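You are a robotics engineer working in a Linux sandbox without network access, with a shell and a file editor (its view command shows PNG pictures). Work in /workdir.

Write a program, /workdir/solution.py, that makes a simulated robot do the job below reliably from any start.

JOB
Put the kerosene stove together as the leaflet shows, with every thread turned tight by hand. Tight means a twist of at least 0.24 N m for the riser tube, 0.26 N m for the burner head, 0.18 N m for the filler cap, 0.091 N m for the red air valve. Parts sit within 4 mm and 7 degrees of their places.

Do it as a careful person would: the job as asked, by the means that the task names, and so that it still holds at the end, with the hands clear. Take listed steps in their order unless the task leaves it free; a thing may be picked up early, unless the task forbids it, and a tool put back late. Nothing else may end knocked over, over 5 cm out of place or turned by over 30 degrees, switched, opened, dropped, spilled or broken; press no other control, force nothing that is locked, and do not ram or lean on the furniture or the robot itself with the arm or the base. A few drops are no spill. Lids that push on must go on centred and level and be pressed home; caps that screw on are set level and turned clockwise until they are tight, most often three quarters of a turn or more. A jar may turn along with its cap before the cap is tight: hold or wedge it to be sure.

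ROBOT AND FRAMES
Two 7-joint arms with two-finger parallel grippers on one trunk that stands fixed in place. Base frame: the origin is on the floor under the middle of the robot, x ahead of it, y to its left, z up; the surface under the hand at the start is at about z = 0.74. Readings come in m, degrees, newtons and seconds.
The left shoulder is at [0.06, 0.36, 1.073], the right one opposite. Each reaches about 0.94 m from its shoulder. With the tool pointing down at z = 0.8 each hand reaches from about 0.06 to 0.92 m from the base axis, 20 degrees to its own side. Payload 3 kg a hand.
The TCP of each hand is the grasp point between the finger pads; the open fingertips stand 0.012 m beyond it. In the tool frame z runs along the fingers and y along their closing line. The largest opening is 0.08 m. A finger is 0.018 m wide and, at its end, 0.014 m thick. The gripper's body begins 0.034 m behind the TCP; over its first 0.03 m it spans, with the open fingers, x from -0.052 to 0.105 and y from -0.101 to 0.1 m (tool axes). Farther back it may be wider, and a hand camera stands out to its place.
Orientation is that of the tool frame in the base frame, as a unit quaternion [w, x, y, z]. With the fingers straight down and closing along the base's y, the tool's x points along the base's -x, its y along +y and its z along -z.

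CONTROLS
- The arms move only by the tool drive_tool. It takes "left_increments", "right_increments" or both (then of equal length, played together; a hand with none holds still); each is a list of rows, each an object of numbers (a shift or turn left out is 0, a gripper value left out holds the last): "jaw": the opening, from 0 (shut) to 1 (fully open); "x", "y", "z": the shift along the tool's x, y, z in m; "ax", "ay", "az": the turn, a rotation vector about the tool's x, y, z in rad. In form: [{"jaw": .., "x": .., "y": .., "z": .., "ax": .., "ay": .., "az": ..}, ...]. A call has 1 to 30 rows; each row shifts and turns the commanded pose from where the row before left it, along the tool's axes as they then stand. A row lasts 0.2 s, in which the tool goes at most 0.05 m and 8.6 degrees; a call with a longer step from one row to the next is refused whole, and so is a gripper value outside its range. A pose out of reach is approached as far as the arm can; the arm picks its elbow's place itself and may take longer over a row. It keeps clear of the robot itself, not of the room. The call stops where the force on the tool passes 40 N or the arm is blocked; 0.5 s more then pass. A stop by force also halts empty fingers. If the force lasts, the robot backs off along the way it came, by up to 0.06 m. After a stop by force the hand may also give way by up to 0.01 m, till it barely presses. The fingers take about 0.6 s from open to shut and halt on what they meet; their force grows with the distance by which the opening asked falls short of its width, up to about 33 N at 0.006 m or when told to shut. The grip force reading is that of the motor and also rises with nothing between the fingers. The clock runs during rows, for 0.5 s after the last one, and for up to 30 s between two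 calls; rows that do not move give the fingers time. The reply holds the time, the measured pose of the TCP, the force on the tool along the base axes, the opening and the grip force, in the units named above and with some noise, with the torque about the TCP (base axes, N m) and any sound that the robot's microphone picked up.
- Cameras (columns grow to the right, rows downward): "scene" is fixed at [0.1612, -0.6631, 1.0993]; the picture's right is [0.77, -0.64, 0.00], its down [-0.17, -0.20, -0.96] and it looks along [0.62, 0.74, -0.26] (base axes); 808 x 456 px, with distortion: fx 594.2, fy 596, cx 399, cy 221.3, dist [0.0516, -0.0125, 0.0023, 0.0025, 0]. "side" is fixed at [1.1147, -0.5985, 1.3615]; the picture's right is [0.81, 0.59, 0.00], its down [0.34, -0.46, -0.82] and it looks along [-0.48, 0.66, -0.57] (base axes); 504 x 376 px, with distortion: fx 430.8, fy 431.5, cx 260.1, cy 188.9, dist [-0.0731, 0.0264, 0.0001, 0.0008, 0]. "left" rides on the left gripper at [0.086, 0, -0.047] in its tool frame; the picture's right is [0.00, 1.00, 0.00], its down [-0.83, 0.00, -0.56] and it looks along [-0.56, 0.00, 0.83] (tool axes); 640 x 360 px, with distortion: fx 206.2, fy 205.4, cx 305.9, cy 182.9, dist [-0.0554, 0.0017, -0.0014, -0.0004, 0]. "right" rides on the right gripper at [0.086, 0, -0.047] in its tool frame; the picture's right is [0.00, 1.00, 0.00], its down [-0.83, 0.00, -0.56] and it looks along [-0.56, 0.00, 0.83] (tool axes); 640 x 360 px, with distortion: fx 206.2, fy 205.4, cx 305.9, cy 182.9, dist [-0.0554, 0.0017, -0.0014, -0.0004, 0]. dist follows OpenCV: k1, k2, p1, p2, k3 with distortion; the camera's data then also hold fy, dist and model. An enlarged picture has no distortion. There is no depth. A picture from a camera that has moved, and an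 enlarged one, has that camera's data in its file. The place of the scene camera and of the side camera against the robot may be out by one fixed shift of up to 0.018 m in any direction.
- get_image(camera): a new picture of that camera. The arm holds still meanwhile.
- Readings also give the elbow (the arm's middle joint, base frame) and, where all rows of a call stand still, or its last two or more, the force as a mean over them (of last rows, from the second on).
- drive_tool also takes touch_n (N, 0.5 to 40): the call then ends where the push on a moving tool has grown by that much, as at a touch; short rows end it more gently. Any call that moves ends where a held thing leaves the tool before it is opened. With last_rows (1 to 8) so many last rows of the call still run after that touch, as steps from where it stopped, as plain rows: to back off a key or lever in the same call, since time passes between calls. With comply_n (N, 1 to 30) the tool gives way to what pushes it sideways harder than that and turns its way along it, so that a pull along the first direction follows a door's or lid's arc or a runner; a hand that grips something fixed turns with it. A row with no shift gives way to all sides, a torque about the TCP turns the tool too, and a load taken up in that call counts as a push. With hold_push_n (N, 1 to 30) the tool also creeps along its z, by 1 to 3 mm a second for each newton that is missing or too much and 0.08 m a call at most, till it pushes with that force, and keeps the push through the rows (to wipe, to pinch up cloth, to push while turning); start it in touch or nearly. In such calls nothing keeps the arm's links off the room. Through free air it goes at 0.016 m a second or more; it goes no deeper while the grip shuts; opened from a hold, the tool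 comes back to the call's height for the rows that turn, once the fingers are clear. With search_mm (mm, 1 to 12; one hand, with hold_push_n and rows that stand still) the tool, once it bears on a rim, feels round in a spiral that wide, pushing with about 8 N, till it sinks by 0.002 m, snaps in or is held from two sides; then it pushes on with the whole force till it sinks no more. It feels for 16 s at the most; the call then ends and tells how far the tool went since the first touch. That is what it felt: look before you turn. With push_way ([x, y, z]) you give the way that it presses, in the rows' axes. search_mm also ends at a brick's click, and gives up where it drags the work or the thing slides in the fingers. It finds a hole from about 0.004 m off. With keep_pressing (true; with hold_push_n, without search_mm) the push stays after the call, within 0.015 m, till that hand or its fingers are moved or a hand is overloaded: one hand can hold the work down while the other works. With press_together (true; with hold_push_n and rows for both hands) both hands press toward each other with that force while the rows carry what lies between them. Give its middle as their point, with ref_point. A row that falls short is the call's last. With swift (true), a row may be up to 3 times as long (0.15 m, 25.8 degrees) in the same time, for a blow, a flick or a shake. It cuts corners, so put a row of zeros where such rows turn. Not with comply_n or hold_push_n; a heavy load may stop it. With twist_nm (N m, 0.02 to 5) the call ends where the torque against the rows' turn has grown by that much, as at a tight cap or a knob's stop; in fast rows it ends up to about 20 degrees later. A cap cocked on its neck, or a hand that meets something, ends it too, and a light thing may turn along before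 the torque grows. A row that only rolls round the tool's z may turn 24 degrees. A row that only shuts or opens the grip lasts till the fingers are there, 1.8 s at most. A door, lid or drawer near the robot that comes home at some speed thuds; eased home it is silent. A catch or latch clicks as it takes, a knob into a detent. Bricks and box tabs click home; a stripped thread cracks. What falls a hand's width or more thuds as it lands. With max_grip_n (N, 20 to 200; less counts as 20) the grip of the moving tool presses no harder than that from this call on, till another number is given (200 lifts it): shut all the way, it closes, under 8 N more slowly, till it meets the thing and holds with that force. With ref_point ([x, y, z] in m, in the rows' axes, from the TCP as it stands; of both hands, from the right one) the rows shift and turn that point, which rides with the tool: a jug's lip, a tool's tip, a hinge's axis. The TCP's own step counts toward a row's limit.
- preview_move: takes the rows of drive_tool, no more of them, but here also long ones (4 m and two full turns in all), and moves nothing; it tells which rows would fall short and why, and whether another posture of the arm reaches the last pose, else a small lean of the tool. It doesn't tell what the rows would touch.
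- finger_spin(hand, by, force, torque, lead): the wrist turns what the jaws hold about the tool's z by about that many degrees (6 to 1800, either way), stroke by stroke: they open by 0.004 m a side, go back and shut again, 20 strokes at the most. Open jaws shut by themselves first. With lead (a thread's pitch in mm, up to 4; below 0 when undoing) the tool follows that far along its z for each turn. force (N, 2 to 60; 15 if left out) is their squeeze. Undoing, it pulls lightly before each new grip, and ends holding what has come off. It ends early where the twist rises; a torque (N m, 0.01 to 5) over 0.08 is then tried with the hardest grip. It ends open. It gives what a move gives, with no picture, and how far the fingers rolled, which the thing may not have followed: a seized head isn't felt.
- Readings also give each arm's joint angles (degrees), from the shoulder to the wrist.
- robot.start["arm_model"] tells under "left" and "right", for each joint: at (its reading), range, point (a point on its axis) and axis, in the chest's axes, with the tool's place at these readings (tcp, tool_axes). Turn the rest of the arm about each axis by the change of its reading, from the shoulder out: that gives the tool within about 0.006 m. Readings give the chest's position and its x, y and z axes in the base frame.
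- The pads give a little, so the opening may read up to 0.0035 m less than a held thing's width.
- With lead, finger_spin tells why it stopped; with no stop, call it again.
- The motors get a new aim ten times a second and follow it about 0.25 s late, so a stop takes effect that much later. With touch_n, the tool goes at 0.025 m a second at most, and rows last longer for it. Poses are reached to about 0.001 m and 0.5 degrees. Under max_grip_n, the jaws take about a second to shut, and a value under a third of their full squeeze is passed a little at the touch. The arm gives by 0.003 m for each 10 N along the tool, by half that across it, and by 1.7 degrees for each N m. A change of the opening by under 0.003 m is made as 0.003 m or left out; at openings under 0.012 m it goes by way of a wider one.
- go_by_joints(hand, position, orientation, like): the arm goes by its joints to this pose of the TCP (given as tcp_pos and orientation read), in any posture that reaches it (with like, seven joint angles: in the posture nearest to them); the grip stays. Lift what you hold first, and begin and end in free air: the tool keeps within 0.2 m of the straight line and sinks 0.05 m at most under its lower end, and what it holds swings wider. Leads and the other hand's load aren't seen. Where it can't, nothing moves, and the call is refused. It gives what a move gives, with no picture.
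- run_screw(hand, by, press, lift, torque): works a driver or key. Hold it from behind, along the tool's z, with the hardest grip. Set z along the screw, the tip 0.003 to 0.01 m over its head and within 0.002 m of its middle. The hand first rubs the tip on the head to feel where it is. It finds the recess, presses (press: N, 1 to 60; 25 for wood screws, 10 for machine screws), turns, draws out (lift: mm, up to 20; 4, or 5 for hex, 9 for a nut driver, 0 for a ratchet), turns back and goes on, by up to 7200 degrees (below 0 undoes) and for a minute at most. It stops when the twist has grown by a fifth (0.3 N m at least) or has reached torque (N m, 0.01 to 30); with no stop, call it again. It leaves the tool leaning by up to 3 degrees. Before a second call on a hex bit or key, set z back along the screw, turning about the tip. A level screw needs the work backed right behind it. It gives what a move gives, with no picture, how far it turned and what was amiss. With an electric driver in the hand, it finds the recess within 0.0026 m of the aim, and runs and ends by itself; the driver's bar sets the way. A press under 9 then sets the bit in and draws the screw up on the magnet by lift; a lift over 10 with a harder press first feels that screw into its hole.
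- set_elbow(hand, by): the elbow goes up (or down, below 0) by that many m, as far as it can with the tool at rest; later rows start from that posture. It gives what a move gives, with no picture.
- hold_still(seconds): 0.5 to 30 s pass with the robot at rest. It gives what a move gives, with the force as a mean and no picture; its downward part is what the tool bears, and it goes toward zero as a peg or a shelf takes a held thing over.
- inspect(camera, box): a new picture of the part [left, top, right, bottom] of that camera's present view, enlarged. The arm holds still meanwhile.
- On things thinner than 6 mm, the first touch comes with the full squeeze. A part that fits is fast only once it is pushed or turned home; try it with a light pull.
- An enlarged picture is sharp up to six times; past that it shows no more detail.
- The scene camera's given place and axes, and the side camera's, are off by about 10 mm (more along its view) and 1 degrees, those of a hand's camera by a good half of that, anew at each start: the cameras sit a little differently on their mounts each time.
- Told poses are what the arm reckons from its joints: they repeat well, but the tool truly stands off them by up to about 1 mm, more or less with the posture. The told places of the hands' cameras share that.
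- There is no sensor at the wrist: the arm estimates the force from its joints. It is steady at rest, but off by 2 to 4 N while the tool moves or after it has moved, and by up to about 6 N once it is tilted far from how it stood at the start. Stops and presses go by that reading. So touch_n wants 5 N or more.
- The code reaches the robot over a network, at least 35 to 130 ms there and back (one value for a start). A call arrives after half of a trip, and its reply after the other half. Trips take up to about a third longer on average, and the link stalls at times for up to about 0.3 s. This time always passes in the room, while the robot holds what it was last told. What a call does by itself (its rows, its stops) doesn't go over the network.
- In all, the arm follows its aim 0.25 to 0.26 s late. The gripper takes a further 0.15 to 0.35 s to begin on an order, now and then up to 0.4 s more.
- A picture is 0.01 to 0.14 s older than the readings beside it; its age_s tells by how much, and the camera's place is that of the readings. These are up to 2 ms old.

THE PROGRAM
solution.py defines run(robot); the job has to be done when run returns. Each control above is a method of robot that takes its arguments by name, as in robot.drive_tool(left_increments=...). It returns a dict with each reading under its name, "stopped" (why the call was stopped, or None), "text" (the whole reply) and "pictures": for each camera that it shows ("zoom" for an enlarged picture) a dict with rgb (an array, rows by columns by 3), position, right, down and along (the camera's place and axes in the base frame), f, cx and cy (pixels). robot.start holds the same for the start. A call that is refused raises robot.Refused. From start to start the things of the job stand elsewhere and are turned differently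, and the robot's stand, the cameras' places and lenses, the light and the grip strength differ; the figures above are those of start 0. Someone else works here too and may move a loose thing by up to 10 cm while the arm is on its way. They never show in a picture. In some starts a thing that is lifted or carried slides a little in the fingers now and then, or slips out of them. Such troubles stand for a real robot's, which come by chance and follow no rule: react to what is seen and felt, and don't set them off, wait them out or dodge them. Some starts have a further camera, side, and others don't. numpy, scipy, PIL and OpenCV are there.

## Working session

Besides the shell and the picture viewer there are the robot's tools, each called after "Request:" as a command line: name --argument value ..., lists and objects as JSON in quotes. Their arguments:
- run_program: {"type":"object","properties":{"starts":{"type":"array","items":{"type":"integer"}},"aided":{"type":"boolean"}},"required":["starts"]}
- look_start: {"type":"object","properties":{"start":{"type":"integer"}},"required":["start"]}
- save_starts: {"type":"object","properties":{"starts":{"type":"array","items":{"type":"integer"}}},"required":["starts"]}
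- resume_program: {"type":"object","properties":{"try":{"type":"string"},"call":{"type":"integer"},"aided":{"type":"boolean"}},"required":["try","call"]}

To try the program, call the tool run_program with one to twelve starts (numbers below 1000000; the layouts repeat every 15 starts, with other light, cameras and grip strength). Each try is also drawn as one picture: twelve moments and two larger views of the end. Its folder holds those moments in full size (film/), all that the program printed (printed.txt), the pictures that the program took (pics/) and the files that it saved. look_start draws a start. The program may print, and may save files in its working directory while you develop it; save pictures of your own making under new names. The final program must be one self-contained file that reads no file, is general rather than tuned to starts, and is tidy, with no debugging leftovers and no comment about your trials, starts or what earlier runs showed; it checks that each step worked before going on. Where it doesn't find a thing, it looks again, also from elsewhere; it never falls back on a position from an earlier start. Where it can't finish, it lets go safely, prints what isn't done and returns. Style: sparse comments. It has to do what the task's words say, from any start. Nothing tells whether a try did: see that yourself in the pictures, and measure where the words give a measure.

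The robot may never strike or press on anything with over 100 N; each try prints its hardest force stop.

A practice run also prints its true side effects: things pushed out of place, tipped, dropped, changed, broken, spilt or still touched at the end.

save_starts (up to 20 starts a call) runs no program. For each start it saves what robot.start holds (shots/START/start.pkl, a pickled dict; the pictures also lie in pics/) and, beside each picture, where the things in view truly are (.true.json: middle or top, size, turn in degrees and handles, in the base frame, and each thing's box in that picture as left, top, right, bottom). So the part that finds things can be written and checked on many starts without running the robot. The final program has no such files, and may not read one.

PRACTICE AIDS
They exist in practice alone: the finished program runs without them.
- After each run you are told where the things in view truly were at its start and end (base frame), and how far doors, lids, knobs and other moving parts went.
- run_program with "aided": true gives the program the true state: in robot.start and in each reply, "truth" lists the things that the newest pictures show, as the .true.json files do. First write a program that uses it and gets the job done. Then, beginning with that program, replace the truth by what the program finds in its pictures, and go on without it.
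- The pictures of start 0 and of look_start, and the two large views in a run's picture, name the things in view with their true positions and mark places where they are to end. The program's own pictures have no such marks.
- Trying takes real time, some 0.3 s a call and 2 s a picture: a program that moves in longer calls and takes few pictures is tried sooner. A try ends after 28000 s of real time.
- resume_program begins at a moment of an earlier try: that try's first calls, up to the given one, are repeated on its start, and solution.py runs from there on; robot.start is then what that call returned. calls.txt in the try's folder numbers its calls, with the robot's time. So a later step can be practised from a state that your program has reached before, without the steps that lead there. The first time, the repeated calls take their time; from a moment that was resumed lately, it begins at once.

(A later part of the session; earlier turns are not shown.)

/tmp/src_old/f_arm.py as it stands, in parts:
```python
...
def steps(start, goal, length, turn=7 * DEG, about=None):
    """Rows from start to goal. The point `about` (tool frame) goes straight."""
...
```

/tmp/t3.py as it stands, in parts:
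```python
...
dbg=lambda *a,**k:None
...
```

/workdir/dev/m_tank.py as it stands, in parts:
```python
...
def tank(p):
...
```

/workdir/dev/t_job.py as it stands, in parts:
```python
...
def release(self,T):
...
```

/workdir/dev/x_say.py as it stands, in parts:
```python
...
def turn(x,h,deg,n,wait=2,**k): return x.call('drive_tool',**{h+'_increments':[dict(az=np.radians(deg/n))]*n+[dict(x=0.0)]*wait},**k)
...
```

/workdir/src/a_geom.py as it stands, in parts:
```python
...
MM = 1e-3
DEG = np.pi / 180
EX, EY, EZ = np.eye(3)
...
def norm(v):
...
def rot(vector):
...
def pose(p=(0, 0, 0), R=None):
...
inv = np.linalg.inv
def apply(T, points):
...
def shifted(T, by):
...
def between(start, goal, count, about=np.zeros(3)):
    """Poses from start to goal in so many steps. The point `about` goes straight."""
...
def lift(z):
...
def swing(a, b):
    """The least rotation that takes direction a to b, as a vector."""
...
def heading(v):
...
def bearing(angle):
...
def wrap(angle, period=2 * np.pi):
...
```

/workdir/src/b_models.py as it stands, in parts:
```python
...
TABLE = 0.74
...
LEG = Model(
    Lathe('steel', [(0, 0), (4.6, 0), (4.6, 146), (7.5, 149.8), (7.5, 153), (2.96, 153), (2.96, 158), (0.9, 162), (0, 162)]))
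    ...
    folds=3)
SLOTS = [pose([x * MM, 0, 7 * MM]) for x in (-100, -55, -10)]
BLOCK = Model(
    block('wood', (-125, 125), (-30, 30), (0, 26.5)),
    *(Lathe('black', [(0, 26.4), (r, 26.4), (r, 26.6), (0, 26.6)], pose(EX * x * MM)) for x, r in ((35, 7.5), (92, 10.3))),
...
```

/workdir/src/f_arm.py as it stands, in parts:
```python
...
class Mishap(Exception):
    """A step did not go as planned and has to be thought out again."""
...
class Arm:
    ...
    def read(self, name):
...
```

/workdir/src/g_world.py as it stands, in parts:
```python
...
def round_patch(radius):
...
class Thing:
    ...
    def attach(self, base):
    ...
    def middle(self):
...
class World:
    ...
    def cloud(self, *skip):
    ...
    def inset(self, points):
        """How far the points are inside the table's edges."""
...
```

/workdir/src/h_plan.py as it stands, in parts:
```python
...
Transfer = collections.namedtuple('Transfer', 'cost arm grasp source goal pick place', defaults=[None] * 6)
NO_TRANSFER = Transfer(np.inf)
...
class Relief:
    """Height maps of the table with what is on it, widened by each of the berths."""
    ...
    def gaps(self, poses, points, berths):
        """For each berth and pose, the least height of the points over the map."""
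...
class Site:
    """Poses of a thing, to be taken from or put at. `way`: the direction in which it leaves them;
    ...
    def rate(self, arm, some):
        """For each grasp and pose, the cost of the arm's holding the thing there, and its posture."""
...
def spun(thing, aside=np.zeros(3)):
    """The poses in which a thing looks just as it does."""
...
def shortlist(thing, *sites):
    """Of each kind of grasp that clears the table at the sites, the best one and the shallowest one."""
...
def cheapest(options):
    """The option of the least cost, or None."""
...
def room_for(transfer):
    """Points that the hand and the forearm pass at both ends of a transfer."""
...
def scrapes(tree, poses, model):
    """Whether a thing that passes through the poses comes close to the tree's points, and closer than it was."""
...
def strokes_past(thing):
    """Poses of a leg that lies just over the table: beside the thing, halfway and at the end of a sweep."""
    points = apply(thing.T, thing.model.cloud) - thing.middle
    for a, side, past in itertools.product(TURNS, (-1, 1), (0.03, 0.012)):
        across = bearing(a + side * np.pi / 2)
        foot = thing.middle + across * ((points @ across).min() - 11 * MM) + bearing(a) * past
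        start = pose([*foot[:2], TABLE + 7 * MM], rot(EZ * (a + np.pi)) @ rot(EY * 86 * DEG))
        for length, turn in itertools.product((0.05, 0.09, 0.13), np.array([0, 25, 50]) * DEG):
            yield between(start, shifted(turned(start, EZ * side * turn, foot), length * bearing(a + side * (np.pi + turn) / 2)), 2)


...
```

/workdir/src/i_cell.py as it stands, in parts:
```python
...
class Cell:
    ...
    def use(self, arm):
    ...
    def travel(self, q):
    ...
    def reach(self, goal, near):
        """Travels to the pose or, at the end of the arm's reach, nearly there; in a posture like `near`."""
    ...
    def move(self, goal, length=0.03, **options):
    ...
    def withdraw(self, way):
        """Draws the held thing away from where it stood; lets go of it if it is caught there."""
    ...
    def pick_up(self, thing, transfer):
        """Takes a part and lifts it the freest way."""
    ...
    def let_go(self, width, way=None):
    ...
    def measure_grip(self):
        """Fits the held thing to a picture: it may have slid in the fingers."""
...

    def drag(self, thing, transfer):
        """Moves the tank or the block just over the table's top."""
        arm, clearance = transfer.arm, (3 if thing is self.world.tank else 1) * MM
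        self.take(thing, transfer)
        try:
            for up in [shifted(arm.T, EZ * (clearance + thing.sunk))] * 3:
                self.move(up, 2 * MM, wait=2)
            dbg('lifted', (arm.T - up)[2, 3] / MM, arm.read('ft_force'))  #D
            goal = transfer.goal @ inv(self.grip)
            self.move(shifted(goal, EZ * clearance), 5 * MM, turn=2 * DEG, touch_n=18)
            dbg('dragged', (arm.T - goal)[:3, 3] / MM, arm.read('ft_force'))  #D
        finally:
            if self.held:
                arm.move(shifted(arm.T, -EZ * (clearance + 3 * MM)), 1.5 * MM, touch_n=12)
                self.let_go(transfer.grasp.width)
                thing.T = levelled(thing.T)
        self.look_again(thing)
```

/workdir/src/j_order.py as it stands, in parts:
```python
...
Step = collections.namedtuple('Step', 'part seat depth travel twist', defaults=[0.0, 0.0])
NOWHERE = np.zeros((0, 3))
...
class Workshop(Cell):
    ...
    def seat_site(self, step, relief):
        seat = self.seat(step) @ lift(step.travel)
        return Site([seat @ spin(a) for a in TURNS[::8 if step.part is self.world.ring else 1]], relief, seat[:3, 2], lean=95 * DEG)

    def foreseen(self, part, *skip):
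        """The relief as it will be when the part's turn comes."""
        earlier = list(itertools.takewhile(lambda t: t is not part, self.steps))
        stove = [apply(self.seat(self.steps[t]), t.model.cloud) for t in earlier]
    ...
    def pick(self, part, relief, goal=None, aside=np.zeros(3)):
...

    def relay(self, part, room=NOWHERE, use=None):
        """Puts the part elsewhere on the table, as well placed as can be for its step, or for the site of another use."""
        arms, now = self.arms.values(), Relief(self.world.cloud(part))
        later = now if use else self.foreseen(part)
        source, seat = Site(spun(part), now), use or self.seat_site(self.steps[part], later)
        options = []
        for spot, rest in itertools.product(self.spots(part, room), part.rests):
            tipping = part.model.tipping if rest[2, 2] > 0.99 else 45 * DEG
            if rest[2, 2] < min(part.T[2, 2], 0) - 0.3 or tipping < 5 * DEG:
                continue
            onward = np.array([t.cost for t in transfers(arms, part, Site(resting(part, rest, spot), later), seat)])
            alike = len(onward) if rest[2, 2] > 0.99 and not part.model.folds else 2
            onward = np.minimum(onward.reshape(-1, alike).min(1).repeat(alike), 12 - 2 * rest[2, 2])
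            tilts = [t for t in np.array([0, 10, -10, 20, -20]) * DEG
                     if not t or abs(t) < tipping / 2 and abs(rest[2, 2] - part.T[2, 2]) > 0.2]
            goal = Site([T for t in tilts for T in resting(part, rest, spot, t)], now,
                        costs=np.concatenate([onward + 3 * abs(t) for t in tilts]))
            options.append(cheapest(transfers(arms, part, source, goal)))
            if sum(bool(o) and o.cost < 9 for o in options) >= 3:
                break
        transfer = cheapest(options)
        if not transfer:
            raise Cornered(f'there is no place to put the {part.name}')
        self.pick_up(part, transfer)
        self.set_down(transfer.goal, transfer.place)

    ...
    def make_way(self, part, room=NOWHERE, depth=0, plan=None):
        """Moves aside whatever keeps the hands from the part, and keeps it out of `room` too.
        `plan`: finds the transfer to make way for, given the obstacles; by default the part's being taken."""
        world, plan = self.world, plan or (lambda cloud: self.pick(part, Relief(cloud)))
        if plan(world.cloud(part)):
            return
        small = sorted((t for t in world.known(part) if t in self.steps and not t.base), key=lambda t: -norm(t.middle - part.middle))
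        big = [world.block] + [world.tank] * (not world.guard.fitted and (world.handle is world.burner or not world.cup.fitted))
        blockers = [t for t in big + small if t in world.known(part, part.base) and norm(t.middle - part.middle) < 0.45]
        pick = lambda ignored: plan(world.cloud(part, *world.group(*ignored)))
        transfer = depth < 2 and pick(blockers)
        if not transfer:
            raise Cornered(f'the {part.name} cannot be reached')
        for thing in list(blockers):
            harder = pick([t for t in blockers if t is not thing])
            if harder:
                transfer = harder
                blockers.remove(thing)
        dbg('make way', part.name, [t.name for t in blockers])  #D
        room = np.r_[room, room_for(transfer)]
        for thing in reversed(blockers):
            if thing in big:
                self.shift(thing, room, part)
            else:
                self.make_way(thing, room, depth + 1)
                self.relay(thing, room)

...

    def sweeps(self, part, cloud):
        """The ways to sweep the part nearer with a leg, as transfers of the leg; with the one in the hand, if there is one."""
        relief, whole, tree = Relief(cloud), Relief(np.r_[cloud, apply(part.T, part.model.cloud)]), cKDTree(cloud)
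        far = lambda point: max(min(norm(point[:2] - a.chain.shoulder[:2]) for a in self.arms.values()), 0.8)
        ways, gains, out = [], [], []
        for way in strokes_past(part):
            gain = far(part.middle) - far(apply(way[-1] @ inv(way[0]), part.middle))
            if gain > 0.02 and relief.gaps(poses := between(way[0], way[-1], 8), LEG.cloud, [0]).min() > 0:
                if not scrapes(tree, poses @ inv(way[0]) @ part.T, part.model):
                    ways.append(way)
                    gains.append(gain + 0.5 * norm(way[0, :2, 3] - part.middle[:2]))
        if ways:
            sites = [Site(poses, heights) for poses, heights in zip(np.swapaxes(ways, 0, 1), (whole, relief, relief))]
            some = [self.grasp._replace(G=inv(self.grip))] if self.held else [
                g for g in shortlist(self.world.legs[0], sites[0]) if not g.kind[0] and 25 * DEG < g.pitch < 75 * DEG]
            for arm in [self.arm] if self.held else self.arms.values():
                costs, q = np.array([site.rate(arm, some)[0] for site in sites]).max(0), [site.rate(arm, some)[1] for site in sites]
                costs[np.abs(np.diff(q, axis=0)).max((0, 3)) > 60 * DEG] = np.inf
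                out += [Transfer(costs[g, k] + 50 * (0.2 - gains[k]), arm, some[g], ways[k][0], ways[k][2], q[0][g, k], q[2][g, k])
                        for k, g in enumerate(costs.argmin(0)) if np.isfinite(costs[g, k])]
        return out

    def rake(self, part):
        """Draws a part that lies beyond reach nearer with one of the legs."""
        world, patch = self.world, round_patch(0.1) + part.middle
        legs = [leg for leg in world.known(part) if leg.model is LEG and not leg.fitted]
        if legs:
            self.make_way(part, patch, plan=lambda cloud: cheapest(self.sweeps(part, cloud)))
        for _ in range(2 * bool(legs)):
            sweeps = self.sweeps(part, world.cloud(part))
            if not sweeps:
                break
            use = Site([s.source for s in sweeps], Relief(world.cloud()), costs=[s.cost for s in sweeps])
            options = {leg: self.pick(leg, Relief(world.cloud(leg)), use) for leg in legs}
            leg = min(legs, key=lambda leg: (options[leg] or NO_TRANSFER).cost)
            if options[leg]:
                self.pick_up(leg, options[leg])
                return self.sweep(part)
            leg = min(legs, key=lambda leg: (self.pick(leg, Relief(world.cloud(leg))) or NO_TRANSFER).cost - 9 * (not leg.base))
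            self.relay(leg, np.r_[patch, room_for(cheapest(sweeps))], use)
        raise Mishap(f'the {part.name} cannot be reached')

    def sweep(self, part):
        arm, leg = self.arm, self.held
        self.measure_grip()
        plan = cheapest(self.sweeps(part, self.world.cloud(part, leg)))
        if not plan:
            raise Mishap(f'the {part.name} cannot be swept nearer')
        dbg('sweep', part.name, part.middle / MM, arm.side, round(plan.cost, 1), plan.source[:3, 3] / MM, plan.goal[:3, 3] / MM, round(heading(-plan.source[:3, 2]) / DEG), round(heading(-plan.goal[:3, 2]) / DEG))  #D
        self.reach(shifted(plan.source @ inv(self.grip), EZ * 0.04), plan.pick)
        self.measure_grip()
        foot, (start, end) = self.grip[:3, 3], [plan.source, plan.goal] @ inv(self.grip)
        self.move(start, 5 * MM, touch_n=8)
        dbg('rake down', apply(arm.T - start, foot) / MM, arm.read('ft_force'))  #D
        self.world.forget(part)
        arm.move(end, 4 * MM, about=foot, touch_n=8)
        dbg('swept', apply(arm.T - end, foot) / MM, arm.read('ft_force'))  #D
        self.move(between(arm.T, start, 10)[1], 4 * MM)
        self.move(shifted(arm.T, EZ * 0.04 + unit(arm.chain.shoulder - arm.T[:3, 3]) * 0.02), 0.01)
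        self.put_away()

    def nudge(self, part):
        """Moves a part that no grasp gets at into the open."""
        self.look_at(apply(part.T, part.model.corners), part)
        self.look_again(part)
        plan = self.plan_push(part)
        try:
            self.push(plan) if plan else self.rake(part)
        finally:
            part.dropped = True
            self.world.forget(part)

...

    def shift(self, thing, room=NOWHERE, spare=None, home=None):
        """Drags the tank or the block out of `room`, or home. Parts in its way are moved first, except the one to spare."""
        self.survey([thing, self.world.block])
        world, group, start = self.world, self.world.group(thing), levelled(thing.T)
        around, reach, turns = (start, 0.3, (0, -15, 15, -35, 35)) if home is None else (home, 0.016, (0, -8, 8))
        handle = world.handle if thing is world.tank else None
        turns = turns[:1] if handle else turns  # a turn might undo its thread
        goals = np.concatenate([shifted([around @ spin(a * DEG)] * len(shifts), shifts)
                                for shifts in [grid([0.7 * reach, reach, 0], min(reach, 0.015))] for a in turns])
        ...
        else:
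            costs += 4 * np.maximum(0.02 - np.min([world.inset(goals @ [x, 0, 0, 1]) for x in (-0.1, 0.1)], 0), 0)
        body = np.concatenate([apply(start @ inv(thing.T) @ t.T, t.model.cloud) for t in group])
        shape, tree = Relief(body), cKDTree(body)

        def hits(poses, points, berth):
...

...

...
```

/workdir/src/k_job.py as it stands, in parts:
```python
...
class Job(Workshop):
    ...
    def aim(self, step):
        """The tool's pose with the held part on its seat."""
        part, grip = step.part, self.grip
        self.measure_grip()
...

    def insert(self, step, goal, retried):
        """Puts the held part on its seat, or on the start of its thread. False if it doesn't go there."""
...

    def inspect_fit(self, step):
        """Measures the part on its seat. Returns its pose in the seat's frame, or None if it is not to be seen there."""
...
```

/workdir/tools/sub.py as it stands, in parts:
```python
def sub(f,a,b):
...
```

```bash
cd /workdir && cat > /tmp/e5.py <<'EOF'
exec(open('tools/sub.py').read())
sub('j_order.py', '''    def relay(self, part, room=NOWHERE, use=None):
        """Puts the part elsewhere on the table, as well placed as can be for its step, or for the site of another use."""
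        arms, now = self.arms.values(), Relief(self.world.cloud(part))
        later = now if use else self.foreseen(part)
        source, seat = Site(spun(part), now), use or self.seat_site(self.steps[part], later)
''', '''    def relay(self, part, room=NOWHERE):
        """Puts the part elsewhere on the table, as well placed for its step as can be."""
        arms, now, later = self.arms.values(), Relief(self.world.cloud(part)), self.foreseen(part)
        source, seat = Site(spun(part), now), self.seat_site(self.steps[part], later)
''')
old=open('src/j_order.py').read()
a=old.index('    def sweeps(self'); b=old.index('    def nudge(self, part):')
sub('j_order.py', old[a:b], '''    def sweeps(self, part, cloud):
        """The ways to sweep the part nearer, as transfers of a leg; of the one in the hand, if there is one."""
        relief, whole, tree = Relief(cloud), Relief(np.r_[cloud, apply(part.T, part.model.cloud)]), cKDTree(cloud)
        far = lambda point: max(min(norm(point[:2] - a.chain.shoulder[:2]) for a in self.arms.values()), 0.8)
        ways, merits, out = [], [], []
        for way in strokes_past(part):
            gain = far(part.middle) - far(apply(way[-1] @ inv(way[0]), part.middle))
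            if gain > 0.02 and relief.gaps(way, LEG.cloud, [0]).min() > 0 and not scrapes(tree, way @ inv(way[0]) @ part.T, part.model):
                ways.append(way)
                merits.append(50 * gain + 25 * (part.middle - way[0, :3, 3]) @ way[0, :3, 2])
        if not ways:
            return []
        sites = [Site([way[k] for way in ways], heights) for k, heights in ((0, whole), (4, relief), (8, relief))]
        some = [self.grasp._replace(G=inv(self.grip))] if self.held else [
            g for g in shortlist(self.world.legs[0], sites[0]) if not g.kind[0] and 25 * DEG < g.pitch < 55 * DEG]
        for arm in [self.arm] if self.held else self.arms.values():
            costs, q = map(np.array, zip(*(site.rate(arm, some) for site in sites)))
            costs = np.where(np.abs(np.diff(q, axis=0)).max((0, 3)) < 60 * DEG, costs.max(0), np.inf) - merits
            out += [Transfer(costs[g, k] + some[g].cost, arm, some[g], ways[k][0], ways[k][-1], q[0, g, k], q[-1, g, k])
                    for g, k in np.argwhere(np.isfinite(costs))]
        return out

    def pick_rake(self, leg, sweeps):
        """The cheapest way to take the leg for one of the sweeps."""
        site, options = Site(spun(leg), Relief(self.world.cloud(leg))), []
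        for sweep in sweeps:
            (costs,), (q,) = site.rate(sweep.arm, [sweep.grasp])
            k = costs.argmin()
            options.append(Transfer(sweep.cost + costs[k], sweep.arm, sweep.grasp, site.poses[k], sweep.source, q[k], sweep.pick))
        return cheapest(options)

    def rake(self, part):
        """Draws a part that lies beyond reach nearer with one of the legs."""
        world, patch = self.world, round_patch(0.1) + part.middle
        legs = [leg for leg in world.legs if leg.base is world.block]
        if legs:
            self.make_way(part, patch, plan=lambda cloud: cheapest(self.sweeps(part, cloud)))
            for last in (False, True):
                sweeps = self.sweeps(part, world.cloud(part))
                picks = {leg: self.pick_rake(leg, sweeps) or NO_TRANSFER for leg in legs}
                leg = min(legs, key=lambda leg: picks[leg].cost)
                if picks[leg] is not NO_TRANSFER:
                    return self.sweep(part, leg, picks[leg])
                if sweeps and not last:
                    self.shift(world.block, np.r_[patch, room_for(cheapest(sweeps))], part, toward=cheapest(sweeps).arm)
        raise Mishap(f'the {part.name} cannot be reached')

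    def sweep(self, part, leg, pick):
        """Takes the leg out of the block, sweeps the part nearer with it and stands it in its hole again."""
        arm, world = pick.arm, self.world
        self.pick_up(leg, pick)
        self.measure_grip()
        hole, over_hole = pose([*leg.T[:2, 3], TABLE + SLOTS[0][2, 3]]), arm.q
        plan = cheapest(self.sweeps(part, world.cloud(part, leg)))
        if plan:
            dbg('sweep', part.name, part.middle / MM, arm.side, round(plan.cost, 1), plan.source[:3, 3] / MM, plan.goal[:3, 3] / MM, round(heading(-plan.source[:3, 2]) / DEG), round(heading(-plan.goal[:3, 2]) / DEG))  #D
            self.reach(shifted(plan.source @ inv(self.grip), EZ * 0.04), plan.pick)
            self.measure_grip()
            foot, (start, end) = self.grip[:3, 3], [plan.source, plan.goal] @ inv(self.grip)
            self.move(start, 5 * MM, touch_n=8)
            dbg('rake down', apply(arm.T - start, foot) / MM, arm.read('ft_force'))  #D
            arm.move(end, 4 * MM, about=foot, touch_n=8)
            dbg('swept', apply(arm.T - end, foot) / MM, arm.read('ft_force'))  #D
            part.T = arm.T @ inv(start) @ part.T
            self.move(between(arm.T, start, 10)[1], 4 * MM)
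        self.travel(over_hole)
        self.measure_grip()
        if not self.insert(Step(leg, hole, HOLE_DEPTH), self.onto(hole), False):
            self.withdraw(0.04 * EZ)
            raise Mishap(f'{leg.name} does not go back into the block')
        self.let_go(pick.grasp.width, EZ)
        leg.attach(world.block)

''')
sub('j_order.py', '''    def shift(self, thing, room=NOWHERE, spare=None, home=None):
        """Drags the tank or the block out of `room`, or home. Parts in its way are moved first, except the one to spare."""''',
'''    def shift(self, thing, room=NOWHERE, spare=None, home=None, toward=None):
        """Drags the tank or the block out of `room`, or home. Parts in its way are moved first, except the one to spare.
        `toward`: an arm that is to reach the legs."""''')
sub('j_order.py', '''            costs += 4 * np.maximum(0.02 - np.min([world.inset(goals @ [x, 0, 0, 1]) for x in (-0.1, 0.1)], 0), 0)
''', '''            costs += 4 * np.maximum(0.02 - np.min([world.inset(goals @ [x, 0, 0, 1]) for x in (-0.1, 0.1)], 0), 0)
            if toward:
                costs[norm((goals @ SLOTS[0])[:, :2, 3] - toward.chain.shoulder[:2]) > 0.87] = np.inf
''')
sub('h_plan.py', '"""Poses of a leg that lies just over the table: beside the thing, halfway and at the end of a sweep."""', '"""Ways of a leg, held level just over the table, that begin beside the thing and sweep it along."""')
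sub('h_plan.py', 'length * bearing(a + side * (np.pi + turn) / 2)), 2)', 'length * bearing(a + side * (np.pi + turn) / 2)), 8)')
sub('b_models.py', "SLOTS = [pose([x * MM, 0, 7 * MM]) for x in (-100, -55, -10)]\n", "SLOTS = [pose([x * MM, 0, 7 * MM]) for x in (-100, -55, -10)]\nHOLE_DEPTH = 19.5 * MM\n")
# insert and onto move to the cell
job=open('src/k_job.py').read()
a=job.index('    def insert(self'); b=job.index('    def inspect_fit(self')
ins=job[a:b]; sub('k_job.py',ins,'')
sub('k_job.py','''        seat = self.seat(step) @ lift(step.travel)
        R = rot(swing(part.T[:3, 2], seat[:3, 2])) @ part.T[:3, :3]
        if part is self.world.ring:
            R = R @ rot(EZ * wrap(heading(R.T @ seat[:3, 0]), 2 * np.pi / 3))
        return pose(seat[:3, 3], R) @ inv(self.grip)
''','''        return self.onto(self.seat(step) @ lift(step.travel))
''')
sub('k_job.py','''        """The tool's pose with the held part on its seat."""
''','''        """Measures the grip and the tank. Returns the tool's pose with the held part on its seat."""
''')
sub('i_cell.py','''    def drag(self, thing, transfer):''','''    def onto(self, seat):
        """The tool's pose that takes the held part onto the seat with the least turn."""
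        part = self.held
        R = rot(swing(part.T[:3, 2], seat[:3, 2])) @ part.T[:3, :3]
        if part is self.world.ring:
            R = R @ rot(EZ * wrap(heading(R.T @ seat[:3, 0]), 2 * np.pi / 3))
        return pose(seat[:3, 3], R) @ inv(self.grip)

'''+ins.replace('goal, retried)','goal, retried=False)')+'''    def drag(self, thing, transfer):''')
sub('j_order.py','self.onto(hole), False)','self.onto(hole))')
t=open('dev/t_rake.py').read()
a=t.index('def sweep(self'); b=t.index('def nudge(self')
t=t[:a]+'''def sweep(self,part,leg,pick):
    T=leg.T; self.pick_up(leg,pick); q=self.arm.q; plan=cheapest(self.sweeps(part,self.world.cloud(part,leg)))
    if not plan: raise Mishap('no sweep in hand')
    self.reach(shifted(plan.source@inv(self.grip),EZ*.04),plan.pick); put(self.arm,plan.place)
    part.T=plan.goal@inv(plan.source)@part.T
    LOG.append(f'SWEEP {leg.name} {self.arm.side[0]} p{self.grasp.pitch/DEG:.0f} h{self.grasp.G[2,3]/MM:.0f} e{self.grasp.G[0,3]/MM:.0f} to {(part.middle[:2]/MM).round()}')
    self.travel(q); release(self,pick.source); leg.attach(self.world.block)
'''+t[b:]
open('dev/t_rake.py','w').write(t)
EOF
python3 /tmp/e5.py; TMO=400 tools/par.sh dev/t_rake.py $(seq 0 19) | sed 's/make way/mw/g; s/MISHAP the/!/g' | cut -c1-420
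```

```text
ok    0 r87 strainer at [989. 230.] far 938 gap 90 tilt 0 14s shift block [819, -395] [819, -185] 15 [inner flame cap]; relay inner flame cap r1.6 to [0.6  0.14] tilt 0; SWEEP leg 1 l p40 h131 e-2 to [879. 171.]; shift block [819, -185] [819, -395] -15 []
ok    2 r89 air valve at [947.   7.] far 954 gap 21 tilt 90 48s mw air valve [tank]; shift tank [743, 116] [773, 341] 0 [pan ring]; relay pan ring l3.2 to [0.72 0.57] tilt 0; SWEEP leg 1 l p40 h131 e-2 to [883. -57.]; mw air valve [block]; shift block [821, -198] [806, -303] -35 []; SWEEP leg 1 r p30 h140 e-10 to [ 848. -157.]; mw air valve [block]; shift block [806, -303] [761, -363] 0 []; relay air valve r4.2 to [0
FAIL BLOCK 4 r91 riser tube at [ 967. -199.] far 921 gap 29 tilt 0 15s mw riser tube [tank, burner head]; mw burner head [tank]; shift tank [675, -6] [690, 84] 15 []; relay burner head r2.3 to [ 0.69 -0.44] tilt 0; shift tank [690, 84] [690, 84] 0 []; SWEEP leg 3 r p40 h141 e-11 to [ 902. -254.]; !re is no free way for the arm; !re is no free way for the arm; !re is no free way for the arm
ok    6 r93 burner head at [ 959. -225.] far 909 gap 80 tilt 137 33s relay burner head r22.2 to [ 0.63 -0.11] tilt 137; relay burner head r3.9 to [ 0.67 -0.17] tilt 67
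ok    8 r95 outer flame cap at [ 940. -132.] far 909 gap 4 tilt 90 8s mw outer flame cap [tank]; shift tank [673, -48] [748, 162] 0 []; SWEEP leg 3 r p40 h131 e-2 to [ 865. -229.]; mw outer flame cap [block]; shift block [795, -339] [795, -399] 0 []; shift block [795, -399] [795, -339] 0 []
ok    10 r97 strainer at [1005. -334.] far 946 gap 176 tilt 90 13s SWEEP leg 3 r p50 h141 e-11 to [ 980. -377.]; SWEEP leg 1 r p30 h137 e-9 to [ 870. -318.]; relay strainer r4.2 to [ 0.62 -0.37] tilt 76; (strainer 1.6/30)
ok    12 r87 spirit cup at [ 960. -415.] far 901 gap 86 tilt 0 15s mw spirit cup [block]; shift block [819, -395] [819, -275] -15 []; SWEEP leg 1 r p40 h131 e-2 to [ 869. -339.]; mw spirit cup [block]; shift block [819, -275] [789, -275] -15 []; shift block [789, -275] [819, -395] 30 []
ok    14 r89 inner flame cap at [ 991. -211.] far 943 gap 48 tilt 90 5s SWEEP leg 3 r p40 h141 e-11 to [ 915. -174.]; mw inner flame cap [block]; shift block [821, -198] [806, -63] -35 []; (inner flame cap 2.4/60); shift block [806, -63] [821, -198] 35 []
ok    16 r91 wind guard at [ 962. -155.] far 925 gap 16 tilt 90 7s mw wind guard [tank]; shift tank [676, -5] [706, 115] 0 []; SWEEP leg 3 r p40 h131 e-2 to [ 888. -257.]; mw wind guard [block]; shift block [814, -313] [709, -298] 0 []; (wind guard 1.8/70); shift block [709, -298] [812, -313] 0 []
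FAIL  18 r93 filler cap at [944.  74.] far 929 gap 38 tilt 90 29s mw filler cap [tank]; shift tank [786, 178] [741, 73] 0 []; ! filler cap cannot be reached; mw filler cap [tank]; shift tank [741, 73] [741, 73] 0 []; ! filler cap cannot be reached
ok    1 r88 filler cap at [956. 260.] far 902 gap 20 tilt 149 12s relay filler cap l21.7 to [0.78 0.44] tilt 149; relay filler cap l3.6 to [0.72 0.45] tilt 90
FAIL  3 r90 plunger at [ 957. -155.] far 920 gap 11 tilt 80 6s ! plunger cannot be reached; ! plunger cannot be reached
ok    5 r92 spirit cup at [ 974. -451.] far 919 gap 101 tilt 90 7s push; mw spirit cup [wind guard]; relay wind guard r0.7 to [ 0.64 -0.51] tilt 0; relay spirit cup r8.5 to [ 0.78 -0.43] tilt 90
ok    7 r94 inner flame cap at [969. 218.] far 920 gap 4 tilt 180 9s mw inner flame cap [outer flame cap]; relay outer flame cap l0.8 to [0.7  0.48] tilt 0; SWEEP leg 1 l p40 h141 e-11 to [933. 338.]; relay inner flame cap l6.5 to [0.72 0.35] tilt 100; (inner flame cap 2.1/50)
ok    9 r96 wind guard at [979. 232.] far 928 gap 62 tilt 90 6s push; push; push; relay wind guard l3.4 to [0.78 0.43] tilt 90
ok    11 r98 filler cap at [956.  30.] far 955 gap 25 tilt 90 25s mw filler cap [tank]; shift tank [726, -10] [756, 260] 0 [riser tube, pan ring]; relay riser tube l0.6 to [0.72 0.55] tilt 0; relay pan ring l3.2 to [0.8  0.45] tilt 0; SWEEP leg 1 l p40 h131 e-2 to [918. 142.]; push; mw filler cap [tank]; shift tank [756, 260] [756, 65] 0 []; relay filler cap l7.7 to [0.62 0.24] tilt 90
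ok    13 r88 burner head at [ 990. -434.] far 933 gap 110 tilt 57 11s SWEEP leg 3 r p40 h131 e-2 to [ 894. -353.]; mw burner head [block]; shift block [823, -295] [778, -190] -35 []; (burner head 1.6/40); shift block [778, -190] [823, -295] 35 []
ok    15 r90 outer flame cap at [ 963. -383.] far 903 gap 85 tilt 0 8s SWEEP leg 1 r p40 h131 e-2 to [ 896. -329.]; mw outer flame cap [block]; shift block [827, -272] [827, -137] 0 []; shift block [827, -137] [826, -272] 0 []
ok    17 r92 strainer at [ 993. -371.] far 933 gap 102 tilt 180 8s SWEEP leg 1 r p30 h137 e-9 to [ 929. -315.]; relay strainer r7.9 to [ 0.72 -0.42] tilt 110; (strainer 1.9/50)
ok    19 r94 air valve at [934.  75.] far 919 gap 43 tilt 0 16s mw air valve [outer flame cap]; relay outer flame cap l0.8 to [0.75 0.57] tilt 0; SWEEP leg 1 l p40 h131 e-2 to [813.  44.]; (air valve 4.5/-10)
```

```bash
cd /workdir && ls && ls src bak dev tools && wc -l src/*.py && diff -rq src bak/src_036
```

```text
bak
dev
pics
runs
shots
solution.py
src
start0
tools
view
bak:
solution_036_clean.py
src_018
src_019
src_022
src_025
src_028
src_029
src_031
src_032b
src_033
src_035
src_036

dev:
cal.pkl
chaos.py
colors.pkl
colors.py
e1.py
e2.py
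e3.py
e4.py
e5.py
e6.py
e7.py
e8.py
labels.pkl
labels.py
m_arm.py
m_cal.py
m_fing.py
m_hand.py
m_parts.py
m_tank.py
offline.py
p_tank.pkl
probe.py
r.py
rec.py
scen.py
t_any.py
t_any2.py
t_cal.py
t_drop.py
t_flip.py
t_grasp.py
t_job.py
t_leaf.py
t_leg.py
t_map.py
t_plan0.py
t_plan1.py
t_plan2.py
t_rake.py
t_ring.py
t_survey.py
v1.py
x_base.py
x_say.py

src:
a_geom.py
b_models.py
c_vision.py
e_kin.py
f_arm.py
g_world.py
h_plan.py
i_cell.py
j_order.py
k_job.py

tools:
build.sh
final.sh
ins.py
lib.py
log.sh
montage.py
par.sh
show.py
sub.py
   284 src/a_geom.py
    98 src/b_models.py
   353 src/c_vision.py
    99 src/e_kin.py
   163 src/f_arm.py
   298 src/g_world.py
   268 src/h_plan.py
   426 src/i_cell.py
   386 src/j_order.py
   258 src/k_job.py
  2633 total
Files src/b_models.py and bak/src_036/b_models.py differ
Files src/h_plan.py and bak/src_036/h_plan.py differ
Files src/i_cell.py and bak/src_036/i_cell.py differ
Files src/j_order.py and bak/src_036/j_order.py differ
Files src/k_job.py and bak/src_036/k_job.py differ
```

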